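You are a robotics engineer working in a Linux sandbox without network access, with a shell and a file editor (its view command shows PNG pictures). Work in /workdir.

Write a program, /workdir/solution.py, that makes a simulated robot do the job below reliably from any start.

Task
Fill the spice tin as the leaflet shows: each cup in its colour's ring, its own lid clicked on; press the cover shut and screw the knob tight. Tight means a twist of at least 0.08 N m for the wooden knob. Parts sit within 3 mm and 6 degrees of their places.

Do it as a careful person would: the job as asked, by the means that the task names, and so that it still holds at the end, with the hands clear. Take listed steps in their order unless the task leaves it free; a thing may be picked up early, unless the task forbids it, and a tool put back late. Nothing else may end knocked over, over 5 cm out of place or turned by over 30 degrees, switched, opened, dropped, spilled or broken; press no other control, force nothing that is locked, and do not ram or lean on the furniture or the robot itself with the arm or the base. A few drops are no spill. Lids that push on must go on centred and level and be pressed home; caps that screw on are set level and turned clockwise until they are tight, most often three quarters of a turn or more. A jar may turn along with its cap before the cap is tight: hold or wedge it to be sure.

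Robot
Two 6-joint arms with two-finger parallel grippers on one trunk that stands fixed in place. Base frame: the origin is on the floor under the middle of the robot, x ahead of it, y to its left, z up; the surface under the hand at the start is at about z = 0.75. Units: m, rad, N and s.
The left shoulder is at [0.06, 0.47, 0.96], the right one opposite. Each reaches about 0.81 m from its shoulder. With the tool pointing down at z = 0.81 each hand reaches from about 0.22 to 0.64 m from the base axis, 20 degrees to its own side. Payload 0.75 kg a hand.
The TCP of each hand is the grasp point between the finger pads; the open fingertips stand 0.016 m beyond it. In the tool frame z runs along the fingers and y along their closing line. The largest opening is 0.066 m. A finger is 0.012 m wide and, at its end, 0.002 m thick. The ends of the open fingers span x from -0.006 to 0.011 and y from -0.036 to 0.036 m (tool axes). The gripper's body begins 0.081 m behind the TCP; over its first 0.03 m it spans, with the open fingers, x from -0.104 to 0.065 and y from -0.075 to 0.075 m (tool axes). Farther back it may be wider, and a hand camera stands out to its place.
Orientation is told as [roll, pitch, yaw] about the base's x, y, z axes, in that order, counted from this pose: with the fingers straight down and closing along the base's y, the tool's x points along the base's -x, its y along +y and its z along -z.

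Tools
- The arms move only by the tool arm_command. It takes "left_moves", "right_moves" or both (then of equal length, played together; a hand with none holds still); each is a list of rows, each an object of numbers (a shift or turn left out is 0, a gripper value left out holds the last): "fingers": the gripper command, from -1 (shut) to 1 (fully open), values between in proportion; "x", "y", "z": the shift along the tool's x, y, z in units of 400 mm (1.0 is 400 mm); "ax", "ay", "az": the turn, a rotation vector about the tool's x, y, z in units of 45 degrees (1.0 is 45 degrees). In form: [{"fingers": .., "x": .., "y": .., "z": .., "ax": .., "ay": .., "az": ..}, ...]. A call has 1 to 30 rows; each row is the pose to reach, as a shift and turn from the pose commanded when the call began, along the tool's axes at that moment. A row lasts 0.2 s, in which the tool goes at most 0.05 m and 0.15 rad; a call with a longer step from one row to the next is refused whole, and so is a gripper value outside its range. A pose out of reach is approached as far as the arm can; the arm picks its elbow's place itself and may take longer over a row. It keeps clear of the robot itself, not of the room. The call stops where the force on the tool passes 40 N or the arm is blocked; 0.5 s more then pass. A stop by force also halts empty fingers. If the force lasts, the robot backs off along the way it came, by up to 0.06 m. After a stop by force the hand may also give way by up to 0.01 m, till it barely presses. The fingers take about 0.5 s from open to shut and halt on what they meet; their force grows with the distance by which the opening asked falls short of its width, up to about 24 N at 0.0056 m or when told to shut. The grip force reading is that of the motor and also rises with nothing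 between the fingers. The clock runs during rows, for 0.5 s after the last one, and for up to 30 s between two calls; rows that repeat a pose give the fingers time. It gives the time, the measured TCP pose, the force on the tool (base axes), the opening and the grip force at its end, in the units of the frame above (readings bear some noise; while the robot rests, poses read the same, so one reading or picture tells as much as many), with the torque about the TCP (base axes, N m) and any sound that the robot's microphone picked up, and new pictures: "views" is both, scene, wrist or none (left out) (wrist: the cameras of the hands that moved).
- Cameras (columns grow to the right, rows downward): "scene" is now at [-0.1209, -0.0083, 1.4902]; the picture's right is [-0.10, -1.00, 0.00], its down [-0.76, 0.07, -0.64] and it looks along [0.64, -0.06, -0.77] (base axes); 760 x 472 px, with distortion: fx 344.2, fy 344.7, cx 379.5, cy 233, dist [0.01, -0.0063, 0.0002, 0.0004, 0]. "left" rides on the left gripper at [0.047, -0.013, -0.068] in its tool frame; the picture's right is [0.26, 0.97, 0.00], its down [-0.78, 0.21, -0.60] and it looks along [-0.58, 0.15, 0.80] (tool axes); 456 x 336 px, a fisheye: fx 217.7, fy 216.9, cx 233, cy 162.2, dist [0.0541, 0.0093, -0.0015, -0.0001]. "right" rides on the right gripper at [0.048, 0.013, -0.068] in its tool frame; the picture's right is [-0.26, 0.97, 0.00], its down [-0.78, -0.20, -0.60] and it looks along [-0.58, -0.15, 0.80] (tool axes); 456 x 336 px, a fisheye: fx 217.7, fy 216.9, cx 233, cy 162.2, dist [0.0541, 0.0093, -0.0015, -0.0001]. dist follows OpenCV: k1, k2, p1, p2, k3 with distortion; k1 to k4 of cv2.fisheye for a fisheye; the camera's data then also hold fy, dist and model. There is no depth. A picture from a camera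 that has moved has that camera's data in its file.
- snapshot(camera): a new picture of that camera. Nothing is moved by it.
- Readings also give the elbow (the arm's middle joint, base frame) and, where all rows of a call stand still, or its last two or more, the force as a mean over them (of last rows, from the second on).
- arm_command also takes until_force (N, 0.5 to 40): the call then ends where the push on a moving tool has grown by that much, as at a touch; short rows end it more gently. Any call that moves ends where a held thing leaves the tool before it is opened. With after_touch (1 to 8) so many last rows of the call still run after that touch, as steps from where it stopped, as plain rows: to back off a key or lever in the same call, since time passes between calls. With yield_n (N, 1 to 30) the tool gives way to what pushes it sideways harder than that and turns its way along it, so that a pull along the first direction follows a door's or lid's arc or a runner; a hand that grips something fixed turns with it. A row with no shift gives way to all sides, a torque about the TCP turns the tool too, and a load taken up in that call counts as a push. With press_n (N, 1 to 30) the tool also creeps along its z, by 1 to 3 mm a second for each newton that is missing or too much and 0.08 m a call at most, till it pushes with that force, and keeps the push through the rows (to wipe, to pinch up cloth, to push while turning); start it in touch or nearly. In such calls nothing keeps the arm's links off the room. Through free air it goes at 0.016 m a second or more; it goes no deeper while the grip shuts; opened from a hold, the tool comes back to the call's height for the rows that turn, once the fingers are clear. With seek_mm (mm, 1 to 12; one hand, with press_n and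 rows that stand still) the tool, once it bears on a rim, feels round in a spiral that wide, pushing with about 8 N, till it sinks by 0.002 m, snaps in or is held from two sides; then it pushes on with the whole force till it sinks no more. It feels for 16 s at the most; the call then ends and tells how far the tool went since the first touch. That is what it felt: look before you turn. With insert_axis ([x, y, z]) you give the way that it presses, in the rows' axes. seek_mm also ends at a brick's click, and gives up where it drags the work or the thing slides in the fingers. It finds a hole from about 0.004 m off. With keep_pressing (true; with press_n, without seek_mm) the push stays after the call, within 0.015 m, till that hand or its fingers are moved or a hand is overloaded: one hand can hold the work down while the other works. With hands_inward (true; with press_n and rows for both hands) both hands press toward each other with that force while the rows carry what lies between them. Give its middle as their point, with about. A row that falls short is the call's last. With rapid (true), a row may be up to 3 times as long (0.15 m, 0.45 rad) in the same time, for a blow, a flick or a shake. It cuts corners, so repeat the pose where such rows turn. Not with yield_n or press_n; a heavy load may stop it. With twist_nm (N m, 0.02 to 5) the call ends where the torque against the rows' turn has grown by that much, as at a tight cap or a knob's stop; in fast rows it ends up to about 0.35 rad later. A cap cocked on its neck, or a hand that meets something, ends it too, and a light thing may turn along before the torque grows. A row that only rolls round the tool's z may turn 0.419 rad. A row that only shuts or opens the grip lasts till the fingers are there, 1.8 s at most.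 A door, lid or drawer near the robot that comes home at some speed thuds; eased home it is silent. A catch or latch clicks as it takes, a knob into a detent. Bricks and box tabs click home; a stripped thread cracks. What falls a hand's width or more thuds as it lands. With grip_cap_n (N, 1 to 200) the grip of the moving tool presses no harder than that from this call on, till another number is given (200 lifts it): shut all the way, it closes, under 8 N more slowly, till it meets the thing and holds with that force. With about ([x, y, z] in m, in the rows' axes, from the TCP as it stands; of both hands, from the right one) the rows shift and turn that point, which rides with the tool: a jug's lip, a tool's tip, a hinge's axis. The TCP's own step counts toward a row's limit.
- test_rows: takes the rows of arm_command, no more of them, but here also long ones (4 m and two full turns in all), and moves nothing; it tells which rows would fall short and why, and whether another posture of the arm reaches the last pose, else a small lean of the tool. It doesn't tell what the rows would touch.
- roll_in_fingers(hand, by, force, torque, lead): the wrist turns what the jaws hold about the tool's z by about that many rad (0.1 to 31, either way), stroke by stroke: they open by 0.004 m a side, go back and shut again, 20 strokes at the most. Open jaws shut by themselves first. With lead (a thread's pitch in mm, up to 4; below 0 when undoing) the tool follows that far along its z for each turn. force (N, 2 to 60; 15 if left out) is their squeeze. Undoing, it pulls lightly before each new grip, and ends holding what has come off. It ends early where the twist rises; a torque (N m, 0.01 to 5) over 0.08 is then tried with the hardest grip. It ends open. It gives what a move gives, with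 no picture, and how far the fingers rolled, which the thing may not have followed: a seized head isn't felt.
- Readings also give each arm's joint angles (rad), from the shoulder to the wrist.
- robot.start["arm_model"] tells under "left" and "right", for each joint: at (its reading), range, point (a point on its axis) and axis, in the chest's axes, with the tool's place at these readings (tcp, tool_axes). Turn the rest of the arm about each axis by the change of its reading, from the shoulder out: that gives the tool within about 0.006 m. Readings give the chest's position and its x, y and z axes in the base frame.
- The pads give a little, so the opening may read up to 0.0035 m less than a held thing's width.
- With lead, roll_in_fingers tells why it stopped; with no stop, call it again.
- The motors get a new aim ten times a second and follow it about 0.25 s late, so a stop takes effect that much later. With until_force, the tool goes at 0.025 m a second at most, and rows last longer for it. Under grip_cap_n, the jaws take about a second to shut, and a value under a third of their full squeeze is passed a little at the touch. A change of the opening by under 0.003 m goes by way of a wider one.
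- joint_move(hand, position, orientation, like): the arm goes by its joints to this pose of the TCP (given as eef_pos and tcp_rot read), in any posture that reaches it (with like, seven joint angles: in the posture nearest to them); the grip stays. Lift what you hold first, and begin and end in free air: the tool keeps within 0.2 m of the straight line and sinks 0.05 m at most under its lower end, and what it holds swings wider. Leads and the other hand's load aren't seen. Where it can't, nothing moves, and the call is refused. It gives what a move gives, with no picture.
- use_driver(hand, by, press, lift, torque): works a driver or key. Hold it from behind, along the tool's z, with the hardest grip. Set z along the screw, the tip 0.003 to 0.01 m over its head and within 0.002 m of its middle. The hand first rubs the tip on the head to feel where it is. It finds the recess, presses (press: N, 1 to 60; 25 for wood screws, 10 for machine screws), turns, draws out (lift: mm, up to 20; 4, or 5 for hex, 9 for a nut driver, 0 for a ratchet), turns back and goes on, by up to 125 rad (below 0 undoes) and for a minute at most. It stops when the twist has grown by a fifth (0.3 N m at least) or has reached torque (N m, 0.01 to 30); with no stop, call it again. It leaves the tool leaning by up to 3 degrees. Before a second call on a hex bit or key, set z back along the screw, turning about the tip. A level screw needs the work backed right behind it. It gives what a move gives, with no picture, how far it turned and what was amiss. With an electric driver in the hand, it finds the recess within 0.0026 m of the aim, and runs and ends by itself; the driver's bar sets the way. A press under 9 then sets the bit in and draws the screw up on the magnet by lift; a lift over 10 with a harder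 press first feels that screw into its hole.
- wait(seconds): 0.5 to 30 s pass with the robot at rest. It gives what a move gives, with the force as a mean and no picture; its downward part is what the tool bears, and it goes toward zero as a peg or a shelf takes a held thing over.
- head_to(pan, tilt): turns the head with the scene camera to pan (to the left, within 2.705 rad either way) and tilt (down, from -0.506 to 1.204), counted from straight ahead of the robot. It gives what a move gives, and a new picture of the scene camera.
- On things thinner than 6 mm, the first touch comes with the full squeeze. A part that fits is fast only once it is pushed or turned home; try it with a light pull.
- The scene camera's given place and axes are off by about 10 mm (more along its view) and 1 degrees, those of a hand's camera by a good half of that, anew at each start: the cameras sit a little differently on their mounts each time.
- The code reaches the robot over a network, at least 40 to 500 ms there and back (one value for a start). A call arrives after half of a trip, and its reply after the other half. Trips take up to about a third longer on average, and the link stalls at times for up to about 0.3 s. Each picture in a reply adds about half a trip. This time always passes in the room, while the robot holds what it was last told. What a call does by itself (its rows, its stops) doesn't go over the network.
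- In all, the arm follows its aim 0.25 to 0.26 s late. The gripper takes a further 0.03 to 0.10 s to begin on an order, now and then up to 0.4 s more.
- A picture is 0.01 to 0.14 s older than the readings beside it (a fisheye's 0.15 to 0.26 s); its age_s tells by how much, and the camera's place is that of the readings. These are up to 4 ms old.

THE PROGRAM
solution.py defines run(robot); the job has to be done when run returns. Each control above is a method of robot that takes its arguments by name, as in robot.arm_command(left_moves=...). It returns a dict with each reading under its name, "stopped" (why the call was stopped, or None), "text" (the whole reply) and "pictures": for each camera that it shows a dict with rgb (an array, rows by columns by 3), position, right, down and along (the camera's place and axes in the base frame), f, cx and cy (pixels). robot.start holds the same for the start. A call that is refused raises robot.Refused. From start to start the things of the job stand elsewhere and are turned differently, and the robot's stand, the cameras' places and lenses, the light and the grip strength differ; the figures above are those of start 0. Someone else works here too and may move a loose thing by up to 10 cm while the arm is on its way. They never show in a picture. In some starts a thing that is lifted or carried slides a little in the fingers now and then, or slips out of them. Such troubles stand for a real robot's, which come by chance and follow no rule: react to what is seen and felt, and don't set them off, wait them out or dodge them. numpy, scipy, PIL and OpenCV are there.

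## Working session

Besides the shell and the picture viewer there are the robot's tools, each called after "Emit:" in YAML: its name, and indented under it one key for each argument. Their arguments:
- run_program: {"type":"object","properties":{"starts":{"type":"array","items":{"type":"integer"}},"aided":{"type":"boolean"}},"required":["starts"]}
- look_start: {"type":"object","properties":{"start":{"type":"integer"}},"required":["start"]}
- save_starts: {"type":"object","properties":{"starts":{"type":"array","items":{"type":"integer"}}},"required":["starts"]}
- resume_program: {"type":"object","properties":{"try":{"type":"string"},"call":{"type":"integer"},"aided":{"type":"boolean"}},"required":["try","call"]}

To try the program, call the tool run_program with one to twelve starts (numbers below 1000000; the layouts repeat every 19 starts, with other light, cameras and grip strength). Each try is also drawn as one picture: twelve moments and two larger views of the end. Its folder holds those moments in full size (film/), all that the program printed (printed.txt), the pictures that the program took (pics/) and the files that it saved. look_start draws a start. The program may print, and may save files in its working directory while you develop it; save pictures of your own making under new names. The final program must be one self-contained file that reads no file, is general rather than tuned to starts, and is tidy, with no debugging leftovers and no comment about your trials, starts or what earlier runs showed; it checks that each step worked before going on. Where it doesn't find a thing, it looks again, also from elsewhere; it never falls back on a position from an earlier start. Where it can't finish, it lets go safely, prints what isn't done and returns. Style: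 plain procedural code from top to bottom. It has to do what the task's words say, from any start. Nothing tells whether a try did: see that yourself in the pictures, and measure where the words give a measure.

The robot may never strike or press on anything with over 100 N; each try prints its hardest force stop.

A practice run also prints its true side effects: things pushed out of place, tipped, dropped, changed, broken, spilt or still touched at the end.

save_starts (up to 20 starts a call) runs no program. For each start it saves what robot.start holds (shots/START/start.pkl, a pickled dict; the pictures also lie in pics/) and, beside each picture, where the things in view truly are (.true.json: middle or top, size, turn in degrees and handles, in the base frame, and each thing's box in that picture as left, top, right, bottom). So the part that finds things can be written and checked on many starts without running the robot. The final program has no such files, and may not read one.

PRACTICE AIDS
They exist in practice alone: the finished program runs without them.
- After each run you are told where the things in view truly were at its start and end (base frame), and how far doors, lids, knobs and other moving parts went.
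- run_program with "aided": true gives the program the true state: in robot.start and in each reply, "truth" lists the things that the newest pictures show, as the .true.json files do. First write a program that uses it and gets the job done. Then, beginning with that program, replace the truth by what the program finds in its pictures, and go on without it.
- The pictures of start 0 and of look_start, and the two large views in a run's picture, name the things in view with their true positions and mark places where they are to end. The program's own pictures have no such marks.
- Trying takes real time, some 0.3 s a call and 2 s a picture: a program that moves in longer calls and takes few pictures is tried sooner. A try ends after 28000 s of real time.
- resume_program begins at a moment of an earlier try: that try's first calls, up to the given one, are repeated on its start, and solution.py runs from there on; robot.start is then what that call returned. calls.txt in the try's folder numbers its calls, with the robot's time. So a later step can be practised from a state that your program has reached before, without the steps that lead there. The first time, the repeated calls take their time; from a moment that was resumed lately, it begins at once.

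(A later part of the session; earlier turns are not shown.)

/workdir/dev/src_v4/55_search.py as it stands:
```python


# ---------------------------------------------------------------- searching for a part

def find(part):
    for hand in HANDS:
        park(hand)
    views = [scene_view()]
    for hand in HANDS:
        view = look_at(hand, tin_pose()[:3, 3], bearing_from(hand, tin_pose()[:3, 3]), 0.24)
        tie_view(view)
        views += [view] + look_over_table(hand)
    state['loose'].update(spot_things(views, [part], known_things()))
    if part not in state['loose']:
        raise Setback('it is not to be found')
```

```bash
cd /workdir; cat src/30_motion.py src/35_plan.py src/36_grips.py src/40_survey.py
```

```text
# ---------------------------------------------------------------- moving the arms

def wrist_of(hand, tool):
    return tool[..., :3, 3] - HAND_LENGTH * tool[..., :3, 2] - SHOULDER[hand]


def band_and_sag(q):
    """Each joint's dead band, and how far the arm's weight pulls it from its motor's aim."""
    reach = (about('y', q[1]) @ UPPER_ARM)[0] + FOREARM * np.sin(q[1] + q[2]) - 0.45
    lean = (about('y', q[1] + q[2]) @ about('z', q[3]) @ about('y', q[4]))[0, 2]
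    return (np.array([4.2, 11.7 + 22 * reach, 6.7, 1.9, 1.2, 5.3]) / 1000,
            np.array([0, 16 + 55 * reach + 5 * lean, 7.5, 0, 1.2 + 8 * lean, 0]) / 1000)


def row_between(start, end):
    step = change_between(np.eye(4), np.linalg.inv(start) @ end) / ([0.4] * 3 + [np.pi / 4] * 3)
    return dict(zip(('x', 'y', 'z', 'ax', 'ay', 'az'), step.tolist()))


def listen(reply):
    """Count the snaps, and keep track of whether the last thing pressed on has snapped and not popped off again."""
    heard = str(reply.get('heard'))
    state['snaps'] += heard.count('snap')
    if 'snap' in heard or 'pop' in heard:
        state['snapped'] = heard.rfind('snap') > heard.rfind('pop')
    return reply


def command(hand, rows, **options):
    try:
        reading = state['reading'] = listen(state['robot'].arm_command(**{hand + '_moves': rows}, **options))
    except state['robot'].Refused as refusal:
        raise Setback(f'a move was refused: {refusal}')
    part = state['holding'].get(hand)
    if part and ('left the tool' in str(reading['stopped']) or reading[hand + '_finger_gap'] < 0.5 * GRIP[part[1]][1] - 0.002):
        doubt(state['holding'].pop(hand), tool_pose(hand) @ state['held'])
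        raise Setback('it slipped out of the fingers')
    return reading


def give(hand, q):
    """How far each motor's aim must lead its joint for the fingers to push straight down with one newton."""
    return -slopes(lambda q: forward(hand, q) @ pose(PAD), q)[2] / STIFFNESS


def follow(hand, path, gap=None, push=0.0, **options):
    """Take the tool through these poses, pushing down at the end with so many newtons.

    Each motor's aim leads its joint by the dead band, in the way that it goes."""
    first = q = read_joints(hand)
    slack = state['slack'][hand]
    aim = q - band_and_sag(q)[1] + slack
    aims, turn_per_row = [forward(hand, aim)], 0.43 if options.get('rapid') else 0.143
    for i, tool in enumerate(path):
        goal = inverse(hand, tool) - offsets(hand)[:6]
        band, sag = band_and_sag(goal)
        lead = push * min(1, (i + 1) / min(len(path), 5)) * give(hand, goal) if push else 0
        slack = np.clip(slack + 25 * (goal - q) + lead, -0.85 * band, 0.85 * band)
        q, aim = goal, goal - sag + slack + lead
        last, step = aims[-1], change_between(aims[-1], forward(hand, aim))
        count = int(max(np.linalg.norm(step[:3]) / 0.047, np.linalg.norm(step[3:]) / turn_per_row)) + 1
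        aims += [nudge(last, step * (k + 1) / count) for k in range(count)]
    aims.append(aims[-1])
    for i in range(0, len(aims) - 1, 30):
        rows = [row_between(aims[i], end) for end in aims[i + 1:i + 31]]
        if gap is not None:
            rows[0]['fingers'] = 2 * gap / OPEN - 1
        if command(hand, rows, **options)['stopped']:
            state['slack'][hand] = np.zeros(6)
            return False
    q = read_joints(hand)
    band, sag = band_and_sag(q)
    left = aim + sag - q
    dragged = (np.abs(slack) > 0.84 * band) & ((q - first) * np.sign(slack) > 0.0008) & (len(aims) < 7)
    state['slack'][hand] = left if push else np.where(dragged, np.sign(slack) * band, np.clip(left, -band, band))
    return True


def line(start, end, step=0.02):
    change = change_between(start, end)
    count = int(max(np.linalg.norm(change[:3]) / step, np.linalg.norm(change[3:]) / 0.12)) + 1
    return [nudge(start, change * (i + 1) / count) for i in range(count)]


def glide(hand, goal, step=0.02, **options):
    return follow(hand, line(tool_pose(hand), goal, step), **options)


def settle(hand, goal, point=FINGERTIP, within=0.0005):
    """Correct until this point of the tool is where it lies in the goal pose."""
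    for _ in range(4):
        miss = carried(tool_pose(hand), point) - carried(goal, point)
        if np.linalg.norm(miss * [1, 1, 0.5]) < within or not glide(hand, goal):
            break


def work_fingers(hand, gap, **options):
    command(hand, [{'fingers': 2 * gap / OPEN - 1}, {}], **options)
    return state['reading'][hand + '_finger_gap']


def arch(hand, start, goal, held=None, bulge=0.03, draw_in=0.0):
    """A way between two poses: the wrist goes over a flat arch and turns within its range, a held thing stays level."""
    q0, q1, w0, w1 = inverse(hand, start), inverse(hand, goal), wrist_of(hand, start), wrist_of(hand, goal)
    count = int(max((np.linalg.norm(w1 - w0) + 2 * draw_in) / 0.025, np.abs(q1 - q0).max() / 0.09)) + 3
    path = []
    for t in np.arange(1, count) / count:
        t = (t + t * t * (3 - 2 * t)) / 2
        wrist = w0 + t * (w1 - w0) + bulge * np.sin(np.pi * t) * UP
        radius = min(np.hypot(*wrist[:2]) - draw_in * np.sin(np.pi * t), np.sqrt(REACH ** 2 - wrist[2] ** 2))
        wrist[:2] = radius * unit(wrist[:2])
        q = np.r_[inverse(hand, pose(SHOULDER[hand] + wrist + HAND_LENGTH * UP))[:3], (q0 + t * (q1 - q0))[3:]]
        axes = forward(hand, q)[:3, :3]
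        if held is not None:
            axes = levelled(pose(axes=axes) @ held)[:3, :3] @ held[:3, :3].T
        path.append(pose(SHOULDER[hand] + wrist + HAND_LENGTH * axes[:, 2], axes))
    return path + [goal]


def park_pose(hand):
    return pose(SHOULDER[hand] + [0.26, 0, 0.04], FINGERS_DOWN)


# ---------------------------------------------------------------- planning

def finger_points(gap):
    fingers = finger_slices(gap, 24)
    return np.concatenate([fingers, (fingers + np.roll(fingers, 1, 2)) / 2], 2).reshape(-1, 3)


def hand_points(gap):
    """Points under the gripper's body, then on the fingers, in the tool frame."""
    return np.vstack([grid(*reach, step=0.0125) + middle for middle, reach in HAND_BODY] + [finger_points(gap)])


def clearance(points, things, may_dip=0):
    """The least distance from these points to the tin, the leaflet, the platform and these things.

    The last may_dip points may reach into the tin."""
    local, on_mat = (carried(np.linalg.inv(frame), points) for frame in (tin_pose(), mat_pose()))
    outside = np.hypot(*local[:, :2].T) - TIN_OUTER
    outside[len(points) - may_dip:] = np.maximum(outside, TIN_INNER - TIN_OUTER - outside)[len(points) - may_dip:]
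    gaps = [np.maximum(outside, local[:, 2] - RIM_Z).min(), leaflet_distance(on_mat).min() - 0.003,
            2 * (on_mat[:, 2] - ground(on_mat)).min(),
            np.maximum(points[:, 0] - PLATFORM_EDGE, points[:, 2] - PLATFORM_TOP).min() - 0.002]
    low = points[local[:, 2] < 0.11]
    for (_, kind), frame in things.items() if len(low) else ():
        x, y, z = ((low - frame[:3, 3]) @ frame[:3, :3]).T
        ends = np.maximum(z - SIZE[kind][1], -z if tilt_of(frame) > 0.6 else -1)
        gaps.append(np.maximum(np.hypot(x, y) - SIZE[kind][0], ends).min())
        if kind == 'cover':
            gaps.append(np.maximum(np.hypot(x, y) - 0.013, z - 0.032).min())
    return min(gaps)


def strain(hand, tool, reach=REACH):
    """0 for an easy posture, growing toward the arm's limits, and infinite beyond them."""
    stretch = np.linalg.norm(wrist_of(hand, tool))
    if not 0.2 < stretch < reach:
        return np.inf
    q = inverse(hand, tool)
    if abs(q[3]) > 1.35 or not 0.3 < q[4] < 2.05 or abs(q[5]) > 2.85:
        return np.inf
    return (np.interp(stretch, [0.57, 0.585, 0.6], [0, 0.18, 0.9]) + max(0, 0.7 - q[4])
            + max(0, abs(q[5]) - 2.2) * 0.3 + abs(q[5]) * 0.02)


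def viewpoint(hand, target, yaw, distance):
    """A free pose from which the hand's camera sees the target between the fingers, looking about toward yaw."""
    mount, best = mount_pose(hand)[:3, 3], (np.inf, None)
    for turned in (0, -0.25, 0.25, -0.5, 0.5, -0.8, 0.8):
        for lean in (0, 0.15, 0.3, 0.45):
            for farther in (0, 0.04, 0.08):
                axes = tool_axes(yaw + turned, lean)
                tool = pose(target - axes @ (mount + (distance + farther) * unit([0, 0, 0.035] - mount)), axes)
                cost = abs(turned) + 0.8 * lean + 5 * farther + strain(hand, tool)
                if cost < best[0] and tool[2, 3] > tin_pose()[2, 3] + min(0.1, distance - 0.11) and \
                        clearance(carried(tool, hand_points(OPEN)), known_things()) > 0.025:
                    best = (cost, tool)
    return best[1]


def bearing_from(hand, place):
    return np.arctan2(*(place - SHOULDER[hand])[1::-1])


def travel(hand, goal, **options):
    """Go to a pose over the first arch that is free."""
    part, start, best = state['holding'].get(hand), tool_pose(hand), (-np.inf, None)
    points, things, level = hand_points(OPEN)[::3], known_things(part), None
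    if part:
        points = np.vstack([points, body_points(part[1], state['held'])])
        level = state['held'] if max(tilt_of(tool @ state['held']) for tool in (start, goal)) < 0.5 else None
    for bulge, draw_in in ((0.02, 0), (0.05, 0.05), (0.06, 0.12), (0.08, 0.2)):
        path = arch(hand, start, goal, level, bulge, draw_in)
        room = [clearance(carried(tool, points), things) for tool in path]
        best = max(best, (min(room), path), key=lambda option: option[0])
        if min(room) > min(0.02, room[0] - 0.002, room[-1] - 0.002):
            break
    if not follow(hand, best[1], **options):
        raise Setback(f"the {hand} arm {state['reading']['stopped']}")


def park(hand):
    if np.linalg.norm(change_between(tool_pose(hand), park_pose(hand))) > 0.1:
        travel(hand, park_pose(hand))


def other_hand(hand):
    return HANDS[1 - HANDS.index(hand)]


def seat_in_tin(part):
    colour, kind = part
    x, y = ring_centre(colour)[:2] if kind in ('cup', 'lid') else SMALL_HOLE.get(kind, (0, 0))
    return pose([x, y, SEAT_Z[kind]], about('z', -np.pi / 2 if kind == 'spoon' else 0))


def seat_of(part):
    """Where the part belongs now; a lid goes on its cup as that stands."""
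    seat = seat_in_tin(part)
    if part[1] == 'lid':
        seat[:2, 3] = state['placed'][part[0], 'cup'][:2, 3]
    return tin_pose() @ seat


def grip_pose(kind, yaw, lean):
    """The tool's pose in the frame of the part that it holds."""
    axes = tool_axes(yaw, lean)
    return pose(GRIP[kind][0] * UP - axes @ PAD, axes)


def carry_height(kind, frame):
    """How far a part at this pose must rise to pass over the tin."""
    return max(0.02, tin_pose()[2, 3] + RIM_Z + 0.012 - body_points(kind, frame)[:, 2].min())


def things_round(part, frame):
    """What a hand must mind that holds the part at this pose."""
    return {other: at for other, at in known_things(part).items()
            if np.linalg.norm((at - frame)[:2, 3]) < 0.15 + SIZE[other[1]][0]
            and not (other in state['placed'] and other == (part[0], 'cup'))}


def posture_cost(hand, kind, frame, tool, rise):
    """How awkward this pose of the tool is, at the part and when lifted, and how badly its camera sees the part's foot."""
    lean, camera = np.arccos(min(1, -tool[2, 2])), carried(tool, state['mount'][hand][:3, 3])
    cost = max(strain(hand, tool), strain(hand, raised(tool, rise))) + 0.75 * lean + 2 * max(0, tool[2, 0])
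    if cost < np.inf and off_centre(frame[:3, 3]) < TIN_INNER:
        foot = frame[:3, 3] + ENTRY[kind] * UP + SIZE[kind][0] * unit((camera - frame[:3, 3]) * [1, 1, 0])
        cost += 0.5 * behind_tin_wall(foot[None], camera, tin_pose())[0] if kind != 'cover' else 0
        if kind == 'knob':
            turning = [strain(hand, turned_about(frame, tool, -angle)) for angle in (1.2, 2.4, 3.6)]
            cost += 2 * lean + max(turning[:2]) + min(turning[2], 1)
    return cost


def turned_about(frame, tool, angle):
    """The tool's pose turned about the upright line through the frame's origin."""
    return pose(frame[:3, 3]) @ pose(axes=about('z', angle)) @ pose(-frame[:3, 3]) @ tool


def cramp_cost(points, things):
    return np.interp(clearance(points, things, len(finger_points(0))), [-0.002, 0.002, 0.006, 0.015], [8, 1, 0.2, 0], np.inf)


def hold_cost(hand, part, frame, tool, spare):
    points = carried(tool, hand_points(min(OPEN, GRIP[part[1]][1] + spare)))
    return posture_cost(hand, part[1], frame, tool, carry_height(part[1], frame)) + cramp_cost(points, things_round(part, frame))


def holds(part, frame, spare):
    """The cheapest way to hold the part at this pose, as cost and yaw, for each grip that a hand can keep on the way.

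    Such a grip is a hand, a lean toward the part's axis and, for the spoon, the side that faces the camera."""
    kind, things, result = part[1], things_round(part, frame), {}
    points, rise = hand_points(min(OPEN, GRIP[kind][1] + spare)), carry_height(kind, frame)
    yaws = np.radians(np.arange(-180, 180, 180 if part == SPOON else 7.5))
    spins = np.array([pose(axes=about('z', yaw)) for yaw in yaws])
    for lean in np.arange(-31, 32) / 10:
        tools = frame @ spins @ grip_pose(kind, 0, lean)
        fit = (tools[:, 2, 2] < -0.52) & (tools[:, 2, 0] < 0.72) & (np.abs(tools[:, 2, 1]) < 0.35)
        for hand in HANDS:
            within = np.flatnonzero(fit & (np.linalg.norm(wrist_of(hand, tools), axis=1) < REACH))
            for cost, i in sorted((posture_cost(hand, kind, frame, tools[i], rise), i) for i in within):
                key = hand, lean, i if part == SPOON else 0
                least = result.get(key, (np.inf,))[0]
                if cost < least and (cost := cost + cramp_cost(carried(tools[i], points), things)) < least:
                    result[key] = (cost, yaws[i])
    return result


def free_places(part, count):
    """Places on the mat with room for the part, those first that both hands reach best."""
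    radius = max(SIZE[part[1]][0], SIZE[part[1]][1] / 2)
    local = grid(0.14, 0.38, 0, step=0.01) + [-0.01, 0, MAT_Z]
    places = carried(mat_pose(), local)
    room = np.min([off_centre(places) - TIN_OUTER - 0.005, leaflet_distance(local),
                   places[:, 0] - PLATFORM_EDGE - 0.02]
                  + [np.hypot(*(places - at[:3, 3])[:, :2].T) - SIZE[other[1]][0]
                     for other, at in known_things(part).items()], axis=0) - radius
    far = np.max([np.linalg.norm(places - SHOULDER[hand], axis=1) for hand in HANDS], axis=0) - np.minimum(room, 0.04)
    chosen = []
    for i in np.argsort(far):
        if room[i] > 0.015 and len(chosen) < count and all(np.linalg.norm(places[i] - other) > 0.055 for other in chosen):
            chosen.append(places[i])
    return chosen


def stopovers(part, start):
    """Poses in which the part can be left for the other hand or for another grip."""
    turns = [about('z', yaw) for yaw in np.radians(np.arange(0, 360, 30 if part == SPOON else 360))]
    if tilt_of(start) > 0.6:
        turns += [about('z', yaw) @ about('y', np.pi / 2) for yaw in np.radians(np.arange(0, 360, 60))]
    if tilt_of(start) > 2.4:
        turns.append(about('y', np.pi))
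    return [resting(part[1], place, axes) for place in free_places(part, 8) for axes in turns]


def cheapest_leg(taking, leaving):
    return min(((taking[key][0] + leaving[key][0], key) for key in taking if key in leaving), default=(np.inf, None))


def plan_leg(part):
    """The first leg of the part's cheapest route to its seat, straight or by way of stopovers."""
    start, seat = where(part), seat_of(part)
    taking, goals, leaving, to_go = holds(part, start, 0.014), [seat], [holds(part, seat, 0.006)], [0]
    take_costs = {key: cost for key, (cost, _) in taking.items()}
    taking = {key: (cost + 0.4 * state['failed'].count(key[:2]), yaw) for key, (cost, yaw) in taking.items()}
    if cheapest_leg(taking, leaving[0])[0] > 3.5:
        goals += stopovers(part, start)
        leaving += [holds(part, goal, 0.014) for goal in goals[1:]]
        legs = np.array([[cheapest_leg(one, other)[0] for other in leaving] for one in leaving])
        to_go = np.r_[0, np.full(len(goals) - 1, np.inf)]
        for _ in range(3):
            to_go = np.minimum(to_go, 1.5 + (legs + to_go).min(1))
    cost, best = min((cheapest_leg(taking, one)[0] + to_go[i], i) for i, one in enumerate(leaving))
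    if cost == np.inf:
        raise Setback('no hand can reach it')
    key = cheapest_leg(taking, leaving[best])[1]
    return dict(hand=key[0], lean=key[1], take_cost=take_costs[key], take_yaw=taking[key][1],
                leave_yaw=leaving[best][key][1], stopover=goals[best] if best else None)


# ---------------------------------------------------------------- looking round

def picture_from(camera):
    return listen(state['robot'].snapshot(camera=camera))['pictures'][camera]


def look(hand):
    q = read_joints(hand)
    view = make_view(picture_from(hand), camera_pose(hand, q), hand, q, state['reading'][hand + '_finger_gap'])
    return dict(view, white=state['white'].get(hand))


def look_at(hand, target, yaw, distance):
    tool = viewpoint(hand, target, yaw, distance)
    if tool is None:
        return None
    park(other_hand(hand))
    travel(hand, tool, gap=OPEN)
    return look(hand)


def scene_view():
    view = make_view(picture_from('scene'), mat_pose() @ state['scene'])
    return dict(view, white=mat_colour(view))


def find_tin():
    """Find the tin in the scene camera's picture, turning the head if need be, and tie that camera to it."""
    for turn_head in (None, (0.0, 0.9), (0.3, 0.8), (-0.3, 0.8)):
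        if turn_head:
            state['reading'] = state['robot'].head_to(pan=turn_head[0], tilt=turn_head[1])
        picture = picture_from('scene')
        view = make_view(picture, given_frame(picture))
        tin = search_rings(view, pose([0.45, 0, PLATE_HEIGHT]), 0.35, np.radians(np.arange(-12, 13, 4)))
        seen, _, share, _ = fit_outline(view, rings_outline, tin, np.diag([0.01, 0.01, 0.012, 0.018, 0.018, 0.04]) ** 2,
                                        lambda points, eye: behind_tin_wall(points, eye, tin), reaches=(2, 1.5, 1.5, 1))
        if share > 0.6:
            state['calib'][24:] = *tin[:3, 3], np.arctan2(seen[1, 0], seen[0, 0])
            state['scene'] = np.linalg.inv(seen) @ view['frame']
            return view
    raise Setback('the tin is not to be seen')


def calibrate(hand):
    """Look at the tin from three sides, and learn from the fingers and from the tin; gives the pictures."""
    views, middle, tied = [], tin_pose()[:3, 3], 0
    for turned, distance in ((0, 0.26), (0.9, 0.24), (-0.9, 0.24), (0.4, 0.3), (-0.4, 0.3)):
        yaw = bearing_from(hand, middle) + turned + 0.25 * np.sin(state['setbacks'])
        if len(views) < 3 and (view := look_at(hand, middle, yaw, distance)):
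            views.append(view)
    if views:
        calibrate_on_fingers(views)
    for view in views:
        view['frame'] = camera_pose(hand, view['q'])
        start = search_rings(view, tin_pose(), 0.06 if tied < 2 else 0.02, state['calib'][27] + np.arange(-3, 4) * 0.04)
        tied += calibrate_on_tin(view, start=start)
    if tied < 2:
        raise Setback(f'the {hand} camera does not make out the tin')
    state['white'][hand] = np.median([mat_colour(view) for view in views], axis=0)
    return views


def look_over_table(hand):
    """Pictures of this hand's side of the table, and of the places that the tin and the platform hide."""
    side, views = 1 if hand == 'left' else -1, []
    for x, y, yaw in ((0.14, 0.03, -1.2), (0.1, 0.33, 0), (-0.1, 0.36, 0.3), (-0.1, 0.15, -0.6)):
        view = look_at(hand, carried(mat_pose(), np.array([x, side * y, MAT_Z])), side * yaw, 0.28)
        if view:
            calibrate_on_tin(view)
            views.append(view)
    return views


def begin(robot):
    joint_and_mount = [0.01, 0.01, 0.01, 0.035, 0.035, 0.04, 0.007, 0.006, 0.01, 0.01, 0.01, 0.01]
    state.update(robot=robot, reading=robot.start, calib=np.r_[np.zeros(24), 0.45, 0, PLATE_HEIGHT, 0],
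                 spread=np.diag(2 * joint_and_mount + [0.012, 0.012, 0.0015, 0.02]) ** 2, mat=np.eye(4),
                 slack={hand: np.zeros(6) for hand in HANDS}, white={}, loose={}, unsure={KNOB}, placed={}, holding={},
                 setbacks=0, failed=[], snaps=0, snapped=False, on_stud=False)
    state['mount'] = {hand: np.linalg.inv(tool_pose(hand)) @ given_frame(robot.start['pictures'][hand]) for hand in HANDS}


def survey():
    """Calibrate both arms on the tin, and map the parts on the table."""
    for hand in HANDS:
        follow(hand, arch(hand, tool_pose(hand), park_pose(hand)), gap=OPEN)
    scene, views = find_tin(), []
    for hand in HANDS[::-1]:
        views += calibrate(hand) + look_over_table(hand)
    for view in views:
        view.update(frame=camera_pose(view['hand'], view['q']), white=state['white'][view['hand']])
    scene['frame'] = mat_pose() @ state['scene']
    scene['white'] = mat_colour(scene)
    state['loose'] = spot_things([scene] + views)
    for part in {PESTLE, SPOON} & set(state['loose']):
        state['loose'][part[1], 'sleeve'] = state['loose'][part]
```

```bash
cd /workdir; cat src/50_handle.py src/55_search.py
```

```text
# ---------------------------------------------------------------- taking and leaving things

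def spread_of(place, angles, axes=np.eye(3), lever=np.zeros(3)):
    """A covariance of poses from standard deviations along and about these axes; lever leads from the pivot to the pose."""
    effect = np.block([[axes, np.cross(axes.T, lever).T], [0 * axes, axes]])
    return effect @ np.diag(np.r_[place, angles] ** 2) @ effect.T


def colour_share(view, part, frame, hidden):
    """How much of the part's colour the picture has just inside its outline."""
    rows = visible_outline(view, shape_of(part), frame, hidden)
    if len(rows) < 6:
        return 0.0
    pixels, normals = drawn(view, rows, frame)
    return sample(likeness(view, part), pixels - 2.5 * normals).mean()


def hiding(part):
    """The test for points of this part that the tin, its ring plate or another thing hides."""
    hidden = hidden_by({other: at for other, at in known_things(part).items()
                        if other not in ((part[0], 'cup'), (part[1], 'sleeve'), *state['unsure'])})
    return lambda points, eye: hidden(points, eye) | blocked(points, eye, tin_pose(), TIN_INNER, -0.003, -0.002)


def over_tin(kind, frame):
    return off_centre(frame[:3, 3]) < TIN_OUTER + 0.9 * SIZE[kind][0] * (kind == 'cover')


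def beyond_edge(frame):
    return beyond_mat(carried(np.linalg.inv(mat_pose()), frame[:3, 3]))


def step_tilt(kind):
    """About how far a part leans that stands across the mat's edge."""
    return min(0.22, 0.006 / SIZE[kind][0])


def grounded(kind, frame):
    """The pose moved up or down till the part rests on the mat or the table: its height, place and lean tell which."""
    if over_tin(kind, frame):
        return frame
    lowest = body_points(kind, frame)[:, 2].min() - mat_pose()[2, 3]
    leans = step_tilt(kind) / 2 < tilt_of(frame) < 0.6
    on_mat = lowest > MAT_Z - 0.0072 + 0.1 * beyond_edge(frame) + 0.007 * leans
    return raised(frame, (MAT_Z if on_mat else TABLE_Z) - lowest)


def fit_at_rest(view, part, shape, expected, reach):
    """Fit this outline of a part that rests on something. A standing part counts as leaning only if that fits clearly better."""
    kind, hidden, like, standing = part[1], hiding(part), likeness(view, part), tilt_of(expected) < 0.6
    centre = search_outline(view, shape, [expected], grid(reach, reach, 0, step=0.002), hidden, 1.5, like)
    centre = grounded(kind, levelled(centre) if standing else centre)
    slim, tries = part[0] == 'brass' and not over_tin(kind, centre), [(0, 0.008 if standing else 0.1, np.zeros(3))]
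    if standing and not slim:
        uneven = kind == 'cover' or over_tin(kind, centre) or -0.015 < beyond_edge(centre) < SIZE[kind][0] + 0.015
        tries += [(0.1 if uneven else 0.25, step_tilt(kind) / 2, step_tilt(kind) * way) for way in spokes(6)]
    fits = []
    for handicap, slant, tilt in tries:
        leaning = grounded(kind, nudge(centre, np.r_[0, 0, 0, tilt]))
        start = search_outline(view, shape, [leaning], grid(0.009, 0.009, 0, step=0.0015), hidden, 1.2, like)
        prior = spread_of([0.01, 0.01, 0.0007 if slim else 0.003], [slant, slant, 0.02 if standing else 0.1])
        seen, _, share, count = fit_outline(view, shape, leaning, prior, hidden, start)
        share *= count >= 12 and colour_share(view, part, seen, hidden) > 0.08
        fits.append((share - handicap, share, seen))
    _, share, seen = max(fits, key=lambda fit: fit[0])
    rest, ray = grounded(kind, seen), middle_of(kind, seen) - view['frame'][:3, 3]
    return share, nudge(rest, np.r_[ray[:2] * (rest - seen)[2, 3] / ray[2], 0, 0, 0, 0])


def locate(view, part, expected, reach):
    """How surely the picture shows the part within reach of the expected pose, and its pose there."""
    sleeve = state['loose'].get((part[1], 'sleeve'))
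    fits = [fit_at_rest(view, part, shape_of(part), expected, reach)]
    if sleeve is not None and tilt_of(expected) < 0.6 and distance_from(sleeve[:3, 3], expected[:3, 3]) < 0.03:
        fits.append(fit_at_rest(view, part, shape_of(part, in_sleeve=True), expected, reach))
    return fits[-1] if fits[-1][0] > max(SEEN, fits[0][0] - 0.15) else fits[0]


def see_in_hand(view, part, held, settled):
    """The held part's pose as the picture shows it, or None. It counts as slid only if that fits far better."""
    tool = view['frame'] @ np.linalg.inv(mount_pose(view['hand']))
    shape, expected, hidden = shape_of(part, in_hand=True), tool @ held, hiding(part)
    in_hand = tool[:3, :3], expected[:3, 3] - carried(tool, PAD)
    if settled:
        stayed, _, kept, _ = fit_outline(view, shape, expected, spread_of([0.0001] * 3, [0.002] * 3), hidden, reaches=(1.5,))
    else:
        # The part's place comes from a picture taken over it, and is least sure along that line of sight.
        sight_line = unit((middle_of(part[1], expected) - HOVER * UP - view['frame'][:3, 3]) @ tool[:3, :3] * [1, 0, 1])
        sight_line = tool[:3, :3] @ sight_line
        prior = spread_of([0.001, 0.0005, 0.0007], [0.03, 0.01, 0.02], *in_hand)
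        prior[:3, :3] += np.outer(sight_line, sight_line) * 0.003 ** 2
        starts = [nudge(expected, np.r_[along * sight_line, 0, 0, 0]) for along in np.arange(-3, 4) * 0.0015]
        start = search_outline(view, shape, starts, grid(0.0015, 0.001, 0.0005, step=0.0005) @ tool[:3, :3].T, hidden, 1.0)
        stayed, _, kept, _ = fit_outline(view, shape, expected, prior, hidden, start)
    prior = spread_of([0.003, 0.001, 0.003], [0.03, 0.02 if part[0] == 'brass' else 0.1, 0.03], *in_hand)
    for reach, pivots in ((0.006, [0]), (0.014, np.linspace(-0.45, 0.45, 7))):
        frames = [tool @ pose(PAD, about('y', pivot)) @ pose(-PAD) @ held for pivot in pivots]
        start = search_outline(view, shape, frames, grid(reach, 0.001, reach, step=0.001) @ tool[:3, :3].T, hidden, 1.0)
        seen, _, share, count = fit_outline(view, shape, start if len(frames) > 1 else expected, prior, hidden, start)
        if kept > max(0.35, share - 0.2):
            return expected if settled else stayed
        if share > 0.5 and count > 12:
            return seen
    return None


def see_held(hand, settled=True):
    """Update how the part lies in the hand; gives its pose, tied to the tin where that is in view."""
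    part, view = state['holding'][hand], look(hand)
    seen = see_in_hand(view, part, state['held'], settled)
    if seen is None:
        raise Setback('it is not to be made out in the fingers')
    in_camera = np.linalg.inv(view['frame']) @ seen
    if part != COVER:
        tie_view(view, {part: seen})
    state['held'] = mount_pose(hand) @ in_camera
    return view['frame'] @ in_camera


def approach(part):
    """Bring a hand over the part and see exactly where that is, planning anew till the grip suits. Gives the plan."""
    for _ in range(4):
        leg = plan_leg(part)
        hand, grip, expected = leg['hand'], grip_pose(part[1], leg['take_yaw'], leg['lean']), where(part)
        park(other_hand(hand))
        travel(hand, raised(expected @ grip, HOVER), gap=OPEN)
        share, seen = locate(look(hand), part, expected, 0.02)
        if share < SEEN:
            break
        state['loose'][part] = seen
        if np.linalg.norm((seen - expected)[:3, 3]) < 0.012 and hold_cost(hand, part, seen, seen @ grip, 0.014) < leg['take_cost'] + 0.8:
            return leg
    doubt(part, where(part))
    state['failed'].append((hand, leg['lean']))
    raise Setback('it is not where it was')


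def grasp(hand, part, yaw, lean):
    """Go down from over the part, shut the fingers on it and check that they hold it."""
    frame, width = where(part), GRIP[part[1]][1]
    tool = frame @ grip_pose(part[1], yaw, lean)
    if glide(hand, raised(tool, 0.025), gap=min(OPEN, width + 0.014)) and glide(hand, tool, 0.01):
        settle(hand, tool, within=0.0015)
    held = np.linalg.inv(tool_pose(hand)) @ frame
    arrived = np.linalg.norm(carried(held, GRIP[part[1]][0] * UP) - PAD) < 0.004
    if not arrived or not max(0.0008, width - 0.005) < work_fingers(hand, 0) < width + 0.0025:
        doubt(part, frame)
        state['failed'].append((hand, lean))
        raise Setback('the fingers did not get hold of it')
    state['held'] = pose(held[:3, 3] * [1, 0, 1], swing(held[:3, 2], unit(held[:3, 2] * [1, 0, 1])) @ held[:3, :3])
    state['holding'][hand] = part


def take(part, leg):
    hand, frame = leg['hand'], where(part)
    grasp(hand, part, leg['take_yaw'], leg['lean'])
    del state['loose'][part]
    glide(hand, raised(tool_pose(hand), carry_height(part[1], frame)))
    see_held(hand, settled=False)


def let_go(hand, spare):
    """Ease off, open the fingers by so much and lift the hand clear. Gives the pose at which the part was left."""
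    glide(hand, tool_pose(hand))
    part, frame = state['holding'].pop(hand), tool_pose(hand) @ state['held']
    work_fingers(hand, min(OPEN, GRIP[part[1]][1] + spare))
    glide(hand, raised(tool_pose(hand), HOVER))
    return frame


def bring(hand, goal, yaw, lean):
    """Carry the held part over the goal, with about this grip."""
    kind = state['holding'][hand][1]
    frame = aligned(goal @ grip_pose(kind, yaw, lean) @ state['held'], goal)
    travel(hand, raised(frame, carry_height(kind, goal)) @ np.linalg.inv(state['held']))


def sight(hand, goal_of):
    """Look at the held part; gives the tool's pose that puts it at its goal."""
    seen = see_held(hand)
    return aligned(seen, goal_of(state['holding'][hand])) @ np.linalg.inv(seen) @ tool_pose(hand)


def miss_of(hand, target):
    """How far the held part's foot is from where it would be with the tool at the target."""
    return ((tool_pose(hand) - target) @ state['held'])[:3, 3]


def set_down(hand, goal, target):
    """Lower the held part from over the goal till it stands there, which it does with the tool at the target, and leave it."""
    part = state['holding'][hand]
    glide(hand, raised(target, 0.008))
    for _ in range(3):
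        if miss_of(hand, target)[2] > 0.0008:
            glide(hand, raised(target, -0.0005), 0.003, push=0.7)
    left_at = let_go(hand, 0.014)
    state['loose'][part] = aligned(left_at, pose([*left_at[:2, 3], goal[2, 3]], goal[:3, :3]))


# ---------------------------------------------------------------- searching for a part

def distance_from(place, places):
    return np.linalg.norm((places - place)[..., :2], axis=-1)


def guesses(views, part, near, reach):
    """Poses in which the pictures may show the part within reach of a place, the likeliest first."""
    kind, (places, free) = part[1], table_places()
    others = {other: at for other, at in state['loose'].items()
              if other not in state['unsure'] and other[0] != part[0] and other[1] != 'sleeve'}
    inside, wanted = off_centre(places) < TIN_INNER - 0.005, distance_from(near, places) < reach
    places[inside, 2] = tin_pose()[2, 3] + LANDING_Z[kind]
    regions = ((wanted & free & beside_tin(places, kind) & apart_from(places, part, others), True), (wanted & inside, False))
    regions = [(region, [without(view, others, tin) for view in views]) for region, tin in regions if region.any()]
    found = []
    for axes in attitudes(kind):
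        scores = sum((joint_scores(masked, part, axes, places, region) for region, masked in regions), 0.0 * free)
        for _ in range(3):
            place = best_place(scores, places)
            found.append((scores.max() + 0.03 * (axes[2, 2] > 0.9), resting(kind, place, axes)))
            scores[distance_from(place, places) < 0.02 + SIZE[kind][0]] = 0
    return [frame for score, frame in sorted(found, key=lambda guess: -guess[0]) if score > 0.08]


def close_views(place):
    """Pictures of a place from three sides."""
    views = []
    for hand in sorted(HANDS, key=lambda hand: distance_from(place, SHOULDER[hand])):
        for turned in (0, 0.9, -0.9):
            if len(views) < 3 and (view := look_at(hand, place, bearing_from(hand, place) + turned, 0.19)):
                tie_view(view)
                views.append(view)
    return views


def examine(part, place):
    """Look closely whether the part lies about this place, and note how. Gives the pictures.

    A part of the same colour that is mapped there may have been mistaken for it."""
    for other, at in list(state['loose'].items()):
        if other[0] == part[0] and distance_from(place, at[:3, 3]) < 0.015:
            doubt(other, at)
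    views, best, seat = close_views(place), (0, None), seat_of(part)
    for guess in guesses(views, part, place, 0.04)[:5] + [seat] * int(distance_from(place, seat[:3, 3]) < 0.04):
        fits = sorted((locate(view, part, guess, 0.006) for view in views), key=lambda fit: -fit[0])
        if (sureness := sum(share for share, _ in fits[:2]) / 2) > best[0]:
            best = (sureness, fits[0][1])
    if best[0] >= SEEN:
        state['loose'][part] = best[1]
        state['unsure'].discard(part)
    return views


def look_everywhere():
    for hand in HANDS:
        park(hand)
    views, middle = [scene_view()], tin_pose()[:3, 3]
    for hand in HANDS:
        if view := look_at(hand, middle, bearing_from(hand, middle), 0.24):
            tie_view(view)
            views.append(view)
        views += look_over_table(hand)
    return views


def follow_up(part, frames, count):
    """Examine so many different places of these guesses, till the part is found."""
    while frames and count and part in state['unsure']:
        place = middle_of(part[1], frames[0])
        examine(part, place)
        frames, count = [at for at in frames if distance_from(place, middle_of(part[1], at)) > 0.035], count - 1


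def find(part):
    """Look for the part where it was, then round there, then everywhere."""
    state['unsure'].add(part)
    if part in state['loose']:
        last = middle_of(part[1], state['loose'].pop(part))
        views = examine(part, last)
        if part in state['unsure']:
            follow_up(part, guesses(views, part, last, 0.14), 2)
    if part in state['unsure']:
        follow_up(part, guesses(look_everywhere(), part, tin_pose()[:3, 3], 1.0), 4)
    if part in state['unsure']:
        raise Setback('it is not to be found')
```

```bash
cd /workdir; cat src/60_job.py; cat dev/ev.sh dev/res.sh dev/ed.py dev/lg.py dev/osh.py
```

```text
# ---------------------------------------------------------------- putting parts into the tin

def feel_round(hand, target, radius):
    """Spiral in on the target with a light push, so that a part that bears on an edge can drop past it."""
    angles = np.arange(1, 17) * np.pi / 4
    radii = radius * np.minimum(1, 2 - 2 * angles / angles[-1])
    follow(hand, [nudge(target, [r * np.cos(a), r * np.sin(a), 0, 0, 0, 0]) for a, r in zip(angles, radii)], push=1.5)


def hover(hand):
    """Centre the held part just over its seat; gives the tool's pose with the part seated."""
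    part = state['holding'][hand]
    height, target = ENTRY[part[1]] + (0.008 if part == KNOB else 0.004), sight(hand, seat_of)
    if cramp_cost(carried(target, hand_points(min(OPEN, GRIP[part[1]][1] + 0.006))), things_round(part, seat_of(part))) > 6 \
            or strain(hand, target, REACH + 0.005) == np.inf:
        raise Setback('it lies badly in the fingers')
    for _ in range(4):
        miss = miss_of(hand, target)
        glide(hand, raised(target, max(miss[2], height) if np.hypot(*miss[:2]) > 0.015 else height + 0.002), 0.015)
        target = sight(hand, seat_of)
        if np.linalg.norm(change_between(raised(target, height), tool_pose(hand)) * [1, 1, 0.4, 0.1, 0.1, 0]) < 0.003:
            break
    settle(hand, raised(target, height), state['held'][:3, 3], 0.0007)
    return target


def correct_by_touch(hand, height):
    """The held part stands on the edge at this reckoned height: it was misjudged along the camera's line of sight."""
    tool, kind = tool_pose(hand), state['holding'][hand][1]
    frame = tool @ state['held']
    ray = unit(frame[:3, 3] - (tool @ mount_pose(hand))[:3, 3])
    shift = ray * np.clip(0.8 * (ENTRY[kind] - height) / ray[2], -0.005, 0.005)
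    state['held'] = np.linalg.inv(tool) @ nudge(frame, np.r_[shift, 0, 0, 0])


def lower_into_seat(hand):
    """Lower the held part past the edge that it goes in or over, and on to its seat."""
    part = state['holding'][hand]
    entry, snaps, hidden_by_hole = ENTRY[part[1]], part[1] in ('lid', 'cover'), part in (PESTLE, SPOON)
    for attempt in range(5):
        target = hover(hand)
        glide(hand, raised(target, entry - 0.0045), 0.003, push=1)
        if miss_of(hand, target)[2] > entry - 0.003 and not state['snapped']:
            feel_round(hand, raised(target, entry - 0.0045), 0.0015 + 0.0004 * attempt)
        if snaps and not state['snapped']:
            glide(hand, raised(target, -0.001), 0.004, push=5)
        for below, height in () if snaps else ((entry - 0.002, entry - 0.008), (entry - 0.005, -0.001)):
            if miss_of(hand, target)[2] < below:
                glide(hand, raised(target, height), 0.004, push=2)
        height = miss_of(hand, target)[2]
        if state['snapped'] or max(height, 0 if hidden_by_hole else miss_of(hand, sight(hand, seat_of))[2]) < 0.42 * entry:
            return
        if hidden_by_hole and height > entry - 0.006:
            correct_by_touch(hand, height)
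        glide(hand, raised(target, entry + 0.014), 0.01)
    raise Setback('it does not go into its place')


def see_seated(hand, part):
    """Check that the part sits in its place, and note exactly where."""
    view = look(hand)
    tie_view(view, {part: seat_of(part)})
    seat, shape, hidden = seat_of(part), shape_of(part), hiding(part)
    start = search_outline(view, shape, [seat], grid(0.003, 0.003, 0, step=0.001), hidden, 1.0, likeness(view, part))
    seen, _, share, _ = fit_outline(view, shape, seat, spread_of([0.002, 0.002, 0.0004], [0.01, 0.01, 0.05]), hidden, start)
    seated = share > 0.38 and colour_share(view, part, seen, hidden) > 0.05
    if seated:
        note_placed(part, seen)
    return seated


def note_placed(part, frame):
    seat = seat_of(part)
    state['loose'].pop(part, None)
    state['unsure'].discard(part)
    state['placed'][part] = np.linalg.inv(tin_pose()) @ pose([*frame[:2, 3], seat[2, 3]], seat[:3, :3])


def press_home(hand, part):
    """Press on the lid or cover with the fingertips, ever harder till it snaps; tells whether it did.

    A snap between two moves is not heard, so a part that stays silent and lies all the way down counts as snapped."""
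    axes, top, snaps = tool_pose(hand)[:3, :3], carried(seat_of(part), SIZE[part[1]][1] * UP), state['snaps']
    touch = pose(top - axes @ FINGERTIP, axes)
    glide(hand, raised(touch, 0.015), gap=0.044 if part == COVER else 0.024)
    glide(hand, touch, 0.004)
    for push in (14, 22, 30) if part == COVER else (8, 14, 22):
        if state['snaps'] == snaps:
            glide(hand, touch, push=push)
    state['snapped'] |= bool(abs(carried(tool_pose(hand), FINGERTIP)[2] - top[2]) < 0.002)
    glide(hand, raised(touch, HOVER), 0.015)
    work_fingers(hand, OPEN)
    return state['snaps'] > snaps


def seat_part(hand, part):
    """Put the held part in its place. A lid and the cover must snap, and what is not heard to must be seen to sit."""
    state['snapped'], snaps, must_snap = False, state['snaps'], part[1] in ('lid', 'cover')
    lower_into_seat(hand)
    left_at = let_go(hand, 0.006)
    doubt(part, left_at)
    if part == COVER or must_snap and not state['snapped']:
        press_home(hand, part)
    if must_snap and not state['snapped']:
        raise Setback('it does not snap on')
    for turned in (0.7, -0.7, None):
        if see_seated(hand, part):
            return
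        if must_snap and state['snaps'] > snaps:
            note_placed(part, seat_of(part))
            return
        if turned:
            look_at(hand, left_at[:3, 3], bearing_from(hand, left_at[:3, 3]) + turned, 0.17)
    raise Setback('it does not sit in its place')


# ---------------------------------------------------------------- the knob

def screwing_pose(hand, roll, height):
    """The tool upright on the stud's axis, rolled from straight ahead, its pads on the knob at this height."""
    seat = seat_of(KNOB)[:3, 3]
    return pose(seat + (height + 0.017 + PAD[2]) * UP, tool_axes(bearing_from(hand, seat) + roll))


def screwing_cost(hand):
    return max(strain(hand, screwing_pose(hand, 0, height)) for height in (0, 0.02))


def start_thread(hand):
    """Set the held knob on the stud and turn it clockwise as far as the arm can, so that the thread takes."""
    on_stud, path = raised(hover(hand), ENTRY['knob']), []
    glide(hand, raised(on_stud, -0.001), 0.003, push=1)
    for angle in np.arange(0.12, 4.6, 0.12):
        path.append(turned_about(on_stud @ state['held'], on_stud, -angle))
        if strain(hand, path[-1]) == np.inf:
            break
    follow(hand, path[:-1], push=3)
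    let_go(hand, 0.012)
    state['on_stud'] = True


def knob_is_off():
    state['on_stud'] = False
    doubt(KNOB, seat_of(KNOB))
    raise Setback('it is not on its stud')


def knob_height(hand, reckoned):
    """Look at the knob on its stud: how far it has still to go down. Unseen, it counts as being where it is reckoned."""
    view = look(hand)
    tin_may_have_slid(0.0015)
    tie_view(view, {KNOB: raised(seat_of(KNOB), reckoned)})
    share, seen = locate(view, KNOB, raised(seat_of(KNOB), reckoned), 0.002)
    if share < SEEN:
        return reckoned
    if off_centre(seen[:3, 3]) > 0.007:
        knob_is_off()
    return np.clip((seen - seat_of(KNOB))[2, 3], 0, ENTRY['knob'])


def is_tight(hand):
    """Roll on in small steps; does the twist rise to that of a tight knob? Where it only just does, give one step more."""
    start, twists = tool_pose(hand), [0]
    for angle in np.arange(0.05, 0.5, 0.05):
        if read_joints(hand)[5] > 2.95 or twists[-1] > TIGHT + 0.08 or max(twists[:-1], default=0) > TIGHT:
            break
        follow(hand, [start @ pose(axes=about('z', angle))], push=6)
        twists.append(state['reading'][hand + '_wrist_torque'][2])
    return max(twists) > TIGHT


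def tighten():
    """Turn the knob down its stud stroke by stroke, till it is tight on a cover that is still shut."""
    hand, height = min(HANDS, key=screwing_cost), ENTRY['knob'] - 0.0005
    park(other_hand(hand))
    travel(hand, screwing_pose(hand, 2.7, 0.025), gap=0.044)
    for _ in range(12):
        if not state['snapped']:
            press_home(hand, COVER)
        seen_height = knob_height(hand, height)
        glide(hand, screwing_pose(hand, 2.62, height), 0.01, gap=0.044)
        settle(hand, screwing_pose(hand, 2.55, height), PAD, 0.001)
        if abs(work_fingers(hand, 0) - GRIP['knob'][1]) > 0.005:
            knob_is_off()
        stopped = not follow(hand, [screwing_pose(hand, roll, height) for roll in np.arange(2.45, -2.4, -0.13)], push=6, twist_nm=0.13)
        height = max(0, height - (read_joints(hand)[5] + 2.55) * THREAD_PITCH / (2 * np.pi))
        tight = (stopped or state['reading'][hand + '_wrist_torque'][2] > 0.17) and min(height, seen_height) < 0.003 and is_tight(hand)
        glide(hand, tool_pose(hand))
        work_fingers(hand, 0.044)
        if tight:
            glide(hand, raised(tool_pose(hand), 0.02))
            knob_height(hand, 0)
            if not press_home(hand, COVER) and state['snapped']:
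                note_placed(KNOB, seat_of(KNOB))
                return
        back = read_joints(hand)[5]
        follow(hand, [screwing_pose(hand, roll, height + 0.03 * tight) for roll in np.linspace(-back, 2.7, 15)[1:]], rapid=True)
    raise Setback('it does not get tight')


def slide_tin(shift):
    """Slide the shut tin along the mat by the cover's boss or by the knob."""
    part = KNOB if KNOB in state['placed'] else COVER
    ways = [(cost, key[:2], yaw) for key, (cost, yaw) in holds(part, where(part), 0.014).items()]
    if not ways:
        raise Setback('no hand can reach the tin')
    _, (hand, lean), yaw = min(ways)
    park(other_hand(hand))
    travel(hand, raised(where(part) @ grip_pose(part[1], yaw, lean), HOVER), gap=OPEN)
    tie_view(look(hand))
    grasp(hand, part, yaw, lean)
    start = tool_pose(hand)
    glide(hand, nudge(start, np.r_[shift, 0, 0, 0]), 0.005, push=5)
    move_tin(nudge(tin_pose(), np.r_[(tool_pose(hand) - start)[:2, 3], 0, 0, 0, 0]))
    let_go(hand, 0.014)
    tin_may_have_slid(0.003)
    tie_view(look(hand))
    if not state['snapped']:
        press_home(hand, COVER)


def shift_for_knob():
    """The least shift of the tin with which one hand can take the knob and one can turn it on the stud."""
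    home, best = tin_pose(), (np.inf, np.zeros(3))
    for shift in [np.zeros(3)] + [reach * way for reach in (0.02, 0.04, 0.06) for way in spokes(12) if way[0] < 0]:
        cost = 1.5 * shift.any() + 25 * np.linalg.norm(shift)
        if cost < best[0] and home[0, 3] + shift[0] > PLATFORM_EDGE + TIN_OUTER + 0.02:
            move_tin(nudge(home, np.r_[shift, 0, 0, 0]))
            cost += min(map(screwing_cost, HANDS)) + min(holds(KNOB, where(KNOB), 0.014).values(), default=[np.inf])[0]
            best = min(best, (cost, shift), key=lambda option: option[0])
    move_tin(home)
    return best[1]


# ---------------------------------------------------------------- the job

def found_in_place(part):
    """Is the part, just found again, in its hole or on its stud already?"""
    miss = (where(part) - seat_of(part))[:3, 3]
    if part[1] in ('lid', 'cover') or tilt_of(where(part)) > 0.12 or np.hypot(*miss[:2]) > 0.004:
        return False
    if part == KNOB:
        del state['loose'][part]
        state['on_stud'] = True
    elif miss[2] < 0.005:
        note_placed(part, where(part))
    return part not in state['loose']


def advance(part):
    """Take the part one leg on its way."""
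    if part == KNOB and state['on_stud']:
        tighten()
        return
    if part not in state['loose'] or part in state['unsure']:
        find(part)
        if found_in_place(part):
            return
    if part == KNOB and not over_tin('knob', where(part)) and (shift := shift_for_knob()).any():
        slide_tin(shift)
    leg = approach(part)
    hand, goal = leg['hand'], seat_of(part) if leg['stopover'] is None else leg['stopover']
    take(part, leg)
    bring(hand, goal, leg['leave_yaw'], leg['lean'])
    if leg['stopover'] is not None:
        set_down(hand, goal, sight(hand, lambda part: goal))
    elif part == KNOB:
        start_thread(hand)
    else:
        seat_part(hand, part)


def put_aside(hand):
    """Stand what the hand still holds on the mat."""
    part = state['holding'][hand]
    glide(hand, raised(tool_pose(hand), carry_height(part[1], tool_pose(hand) @ state['held'])))
    frame, options = tool_pose(hand) @ state['held'], []
    for place in free_places(part, 40):
        for yaw in np.radians(np.arange(0, 360, 20)):
            goal = resting(part[1], place, about('z', yaw) @ (levelled(frame) if tilt_of(frame) < 0.8 else frame)[:3, :3])
            options.append((hold_cost(hand, part, goal, goal @ np.linalg.inv(state['held']), 0.014)
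                            + np.linalg.norm(place - frame[:3, 3]), goal))
    if min((cost for cost, _ in options), default=np.inf) == np.inf:
        raise Setback('there is no room to put it down')
    goal = min(options, key=lambda option: option[0])[1]
    travel(hand, raised(goal, carry_height(part[1], goal)) @ np.linalg.inv(state['held']))
    set_down(hand, goal, goal @ np.linalg.inv(state['held']))


def free_hands():
    """After a setback: put down what is held, and take a hand that is low among the things up clear of them."""
    for hand in HANDS:
        if state['holding'].get(hand) in state['placed']:
            let_go(hand, 0.014)
        elif hand in state['holding']:
            put_aside(hand)
        else:
            work_fingers(hand, min(OPEN, state['reading'][hand + '_finger_gap'] + 0.006))
            glide(hand, raised(tool_pose(hand), np.clip(tin_pose()[2, 3] + 0.1 - tool_pose(hand)[2, 3], 0, 0.07)))


def persist(name, step, done):
    """Repeat a step till it is done, freeing the hands after each setback."""
    state['failed'], stumbled = [], False
    for _ in range(12):
        try:
            if stumbled:
                free_hands()
            stumbled = False
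            if done():
                return
            step()
        except Setback as setback:
            print(f'{name}: {setback}')
            state['setbacks'], stumbled = state['setbacks'] + 1, True
    if not done():
        raise Setback(f'gave up on the {name}')


def run(robot):
    begin(robot)
    try:
        persist('survey', survey, lambda: state['loose'])
        for part in PARTS:
            persist(' '.join(part), lambda: advance(part), lambda: part in state['placed'])
        persist("tin's return", lambda: slide_tin((mat_pose() - tin_pose())[:3, 3]), lambda: off_centre(mat_pose()[:3, 3]) < 0.016)
        print('The tin is filled, shut and screwed tight.')
    except Setback as setback:
        print(f"Not finished: {setback}. Still to do: {', '.join(' '.join(part) for part in PARTS if part not in state['placed'])}.")
    for step in (free_hands, lambda: park('left'), lambda: park('right')):
        try:
            step()
        except Setback as setback:
            print(f'Clearing the hands: {setback}')
#!/bin/bash
# usage: ev.sh 030_57 from to [grep -v pattern]
f=$(ls -d runs/${1/_/_start})/say.txt
awk -v a=$2 -v b=$3 '{n=substr($1,2)+0} n>=a && n<=b' $f | grep -v "${4:-    tin\|ADVANCE}" | sed "s/'//g; s/take_//g; s/ stopover: None//; s/  */ /g; s/\[ /[/g; s/stops so far.*//" | uniq -f2 | cut -c1-${5:-170}
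#!/bin/bash
# usage: res.sh run call 'python statements' [limit]
cat > /workdir/dev/res.py <<EOF
def rest(upto=None):
    for part in PARTS:
        persist(' '.join(part), lambda: advance(part), lambda: part in state['placed'])
        if part == upto: return
def run(robot):
    try:
        state.update(snaps=0); resume(robot, '$1', $2); LIMIT[0] = state['reading']['clock'] + ${4:-900}
$(echo "$3" | sed 's/^/        /')
    except OutOfTime:
        say('OUT OF TIME')
    except Setback as s:
        print('SETBACK', s)
    except Exception:
        import traceback; say('CRASH', traceback.format_exc()); raise
    finally:
        dump()
EOF
/workdir/dev/build.sh res
def sub(path, old, new, count=1):
    path=path if path.endswith('.py') else path+'.py'
    p='/workdir/src/'+path if not path.startswith('/') else path
    s=open(p).read()
    assert s.count(old)>=1, ('missing', old)
    assert count!=1 or s.count(old)==1, ('many', old)
    open(p,'w').write(s.replace(old,new))
def redef(path, name, new):
    import re
    p='/workdir/src/'+path+('' if path.endswith('.py') else '.py'); s=open(p).read()
    m=re.search(r'^def %s\(.*?(?=^def |^# ----|\Z)'%name, s, re.S|re.M)
    assert m, name
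    tail='' if m.end()==len(s) else '\n\n'
    open(p,'w').write(s[:m.start()]+(new.strip('\n')+'\n'+tail if new else '')+s[m.end():])
exec(open('/workdir/dev/core.py').read())
def load(run): return pickle.load(open(glob.glob('/workdir/runs/%s*/log.pkl'%run.replace('_','_start'))[0],'rb'))
def at(L,n):
    """restore the state before call n (a snapshot) and give its view"""
    import copy
    state.update(unsure=set(),failed=[],setbacks=0,on_stud=False); state.update(copy.deepcopy(L[n][3])); state['reading']=[e[2] for e in L[:n] if 'left_eef_pos' in e[2]][-1]
    h=L[n][1]['camera']
    if h=='scene': p=L[n][2]['pictures'][h]; return make_view(p,given_frame(p))
    q=read_joints(h); v=make_view(L[n][2]['pictures'][h],camera_pose(h,q),h,q,state['reading'][h+'_finger_gap']); v['white']=state['white'].get(h); return v
def gam(v,g=.6): return dict(v,image=255*(v['image']/255)**g)
def mm(x): return (np.asarray(x)*1000).round(1)
import sys,glob,cv2; sys.path.insert(0,'/workdir/dev')
from view import sheet
ims=[]
for a in sys.argv[1:]:
    if '_' in a: d=glob.glob('/workdir/runs/%s'%a.replace('_','_start'))[0]
    else: ims.append(cv2.imread('%s/o%04d.jpg'%(d,int(a)))[:,:,::-1])
sheet(ims,2 if len(ims)<5 else 3,0.7 if len(ims)<5 else 0.5)
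```

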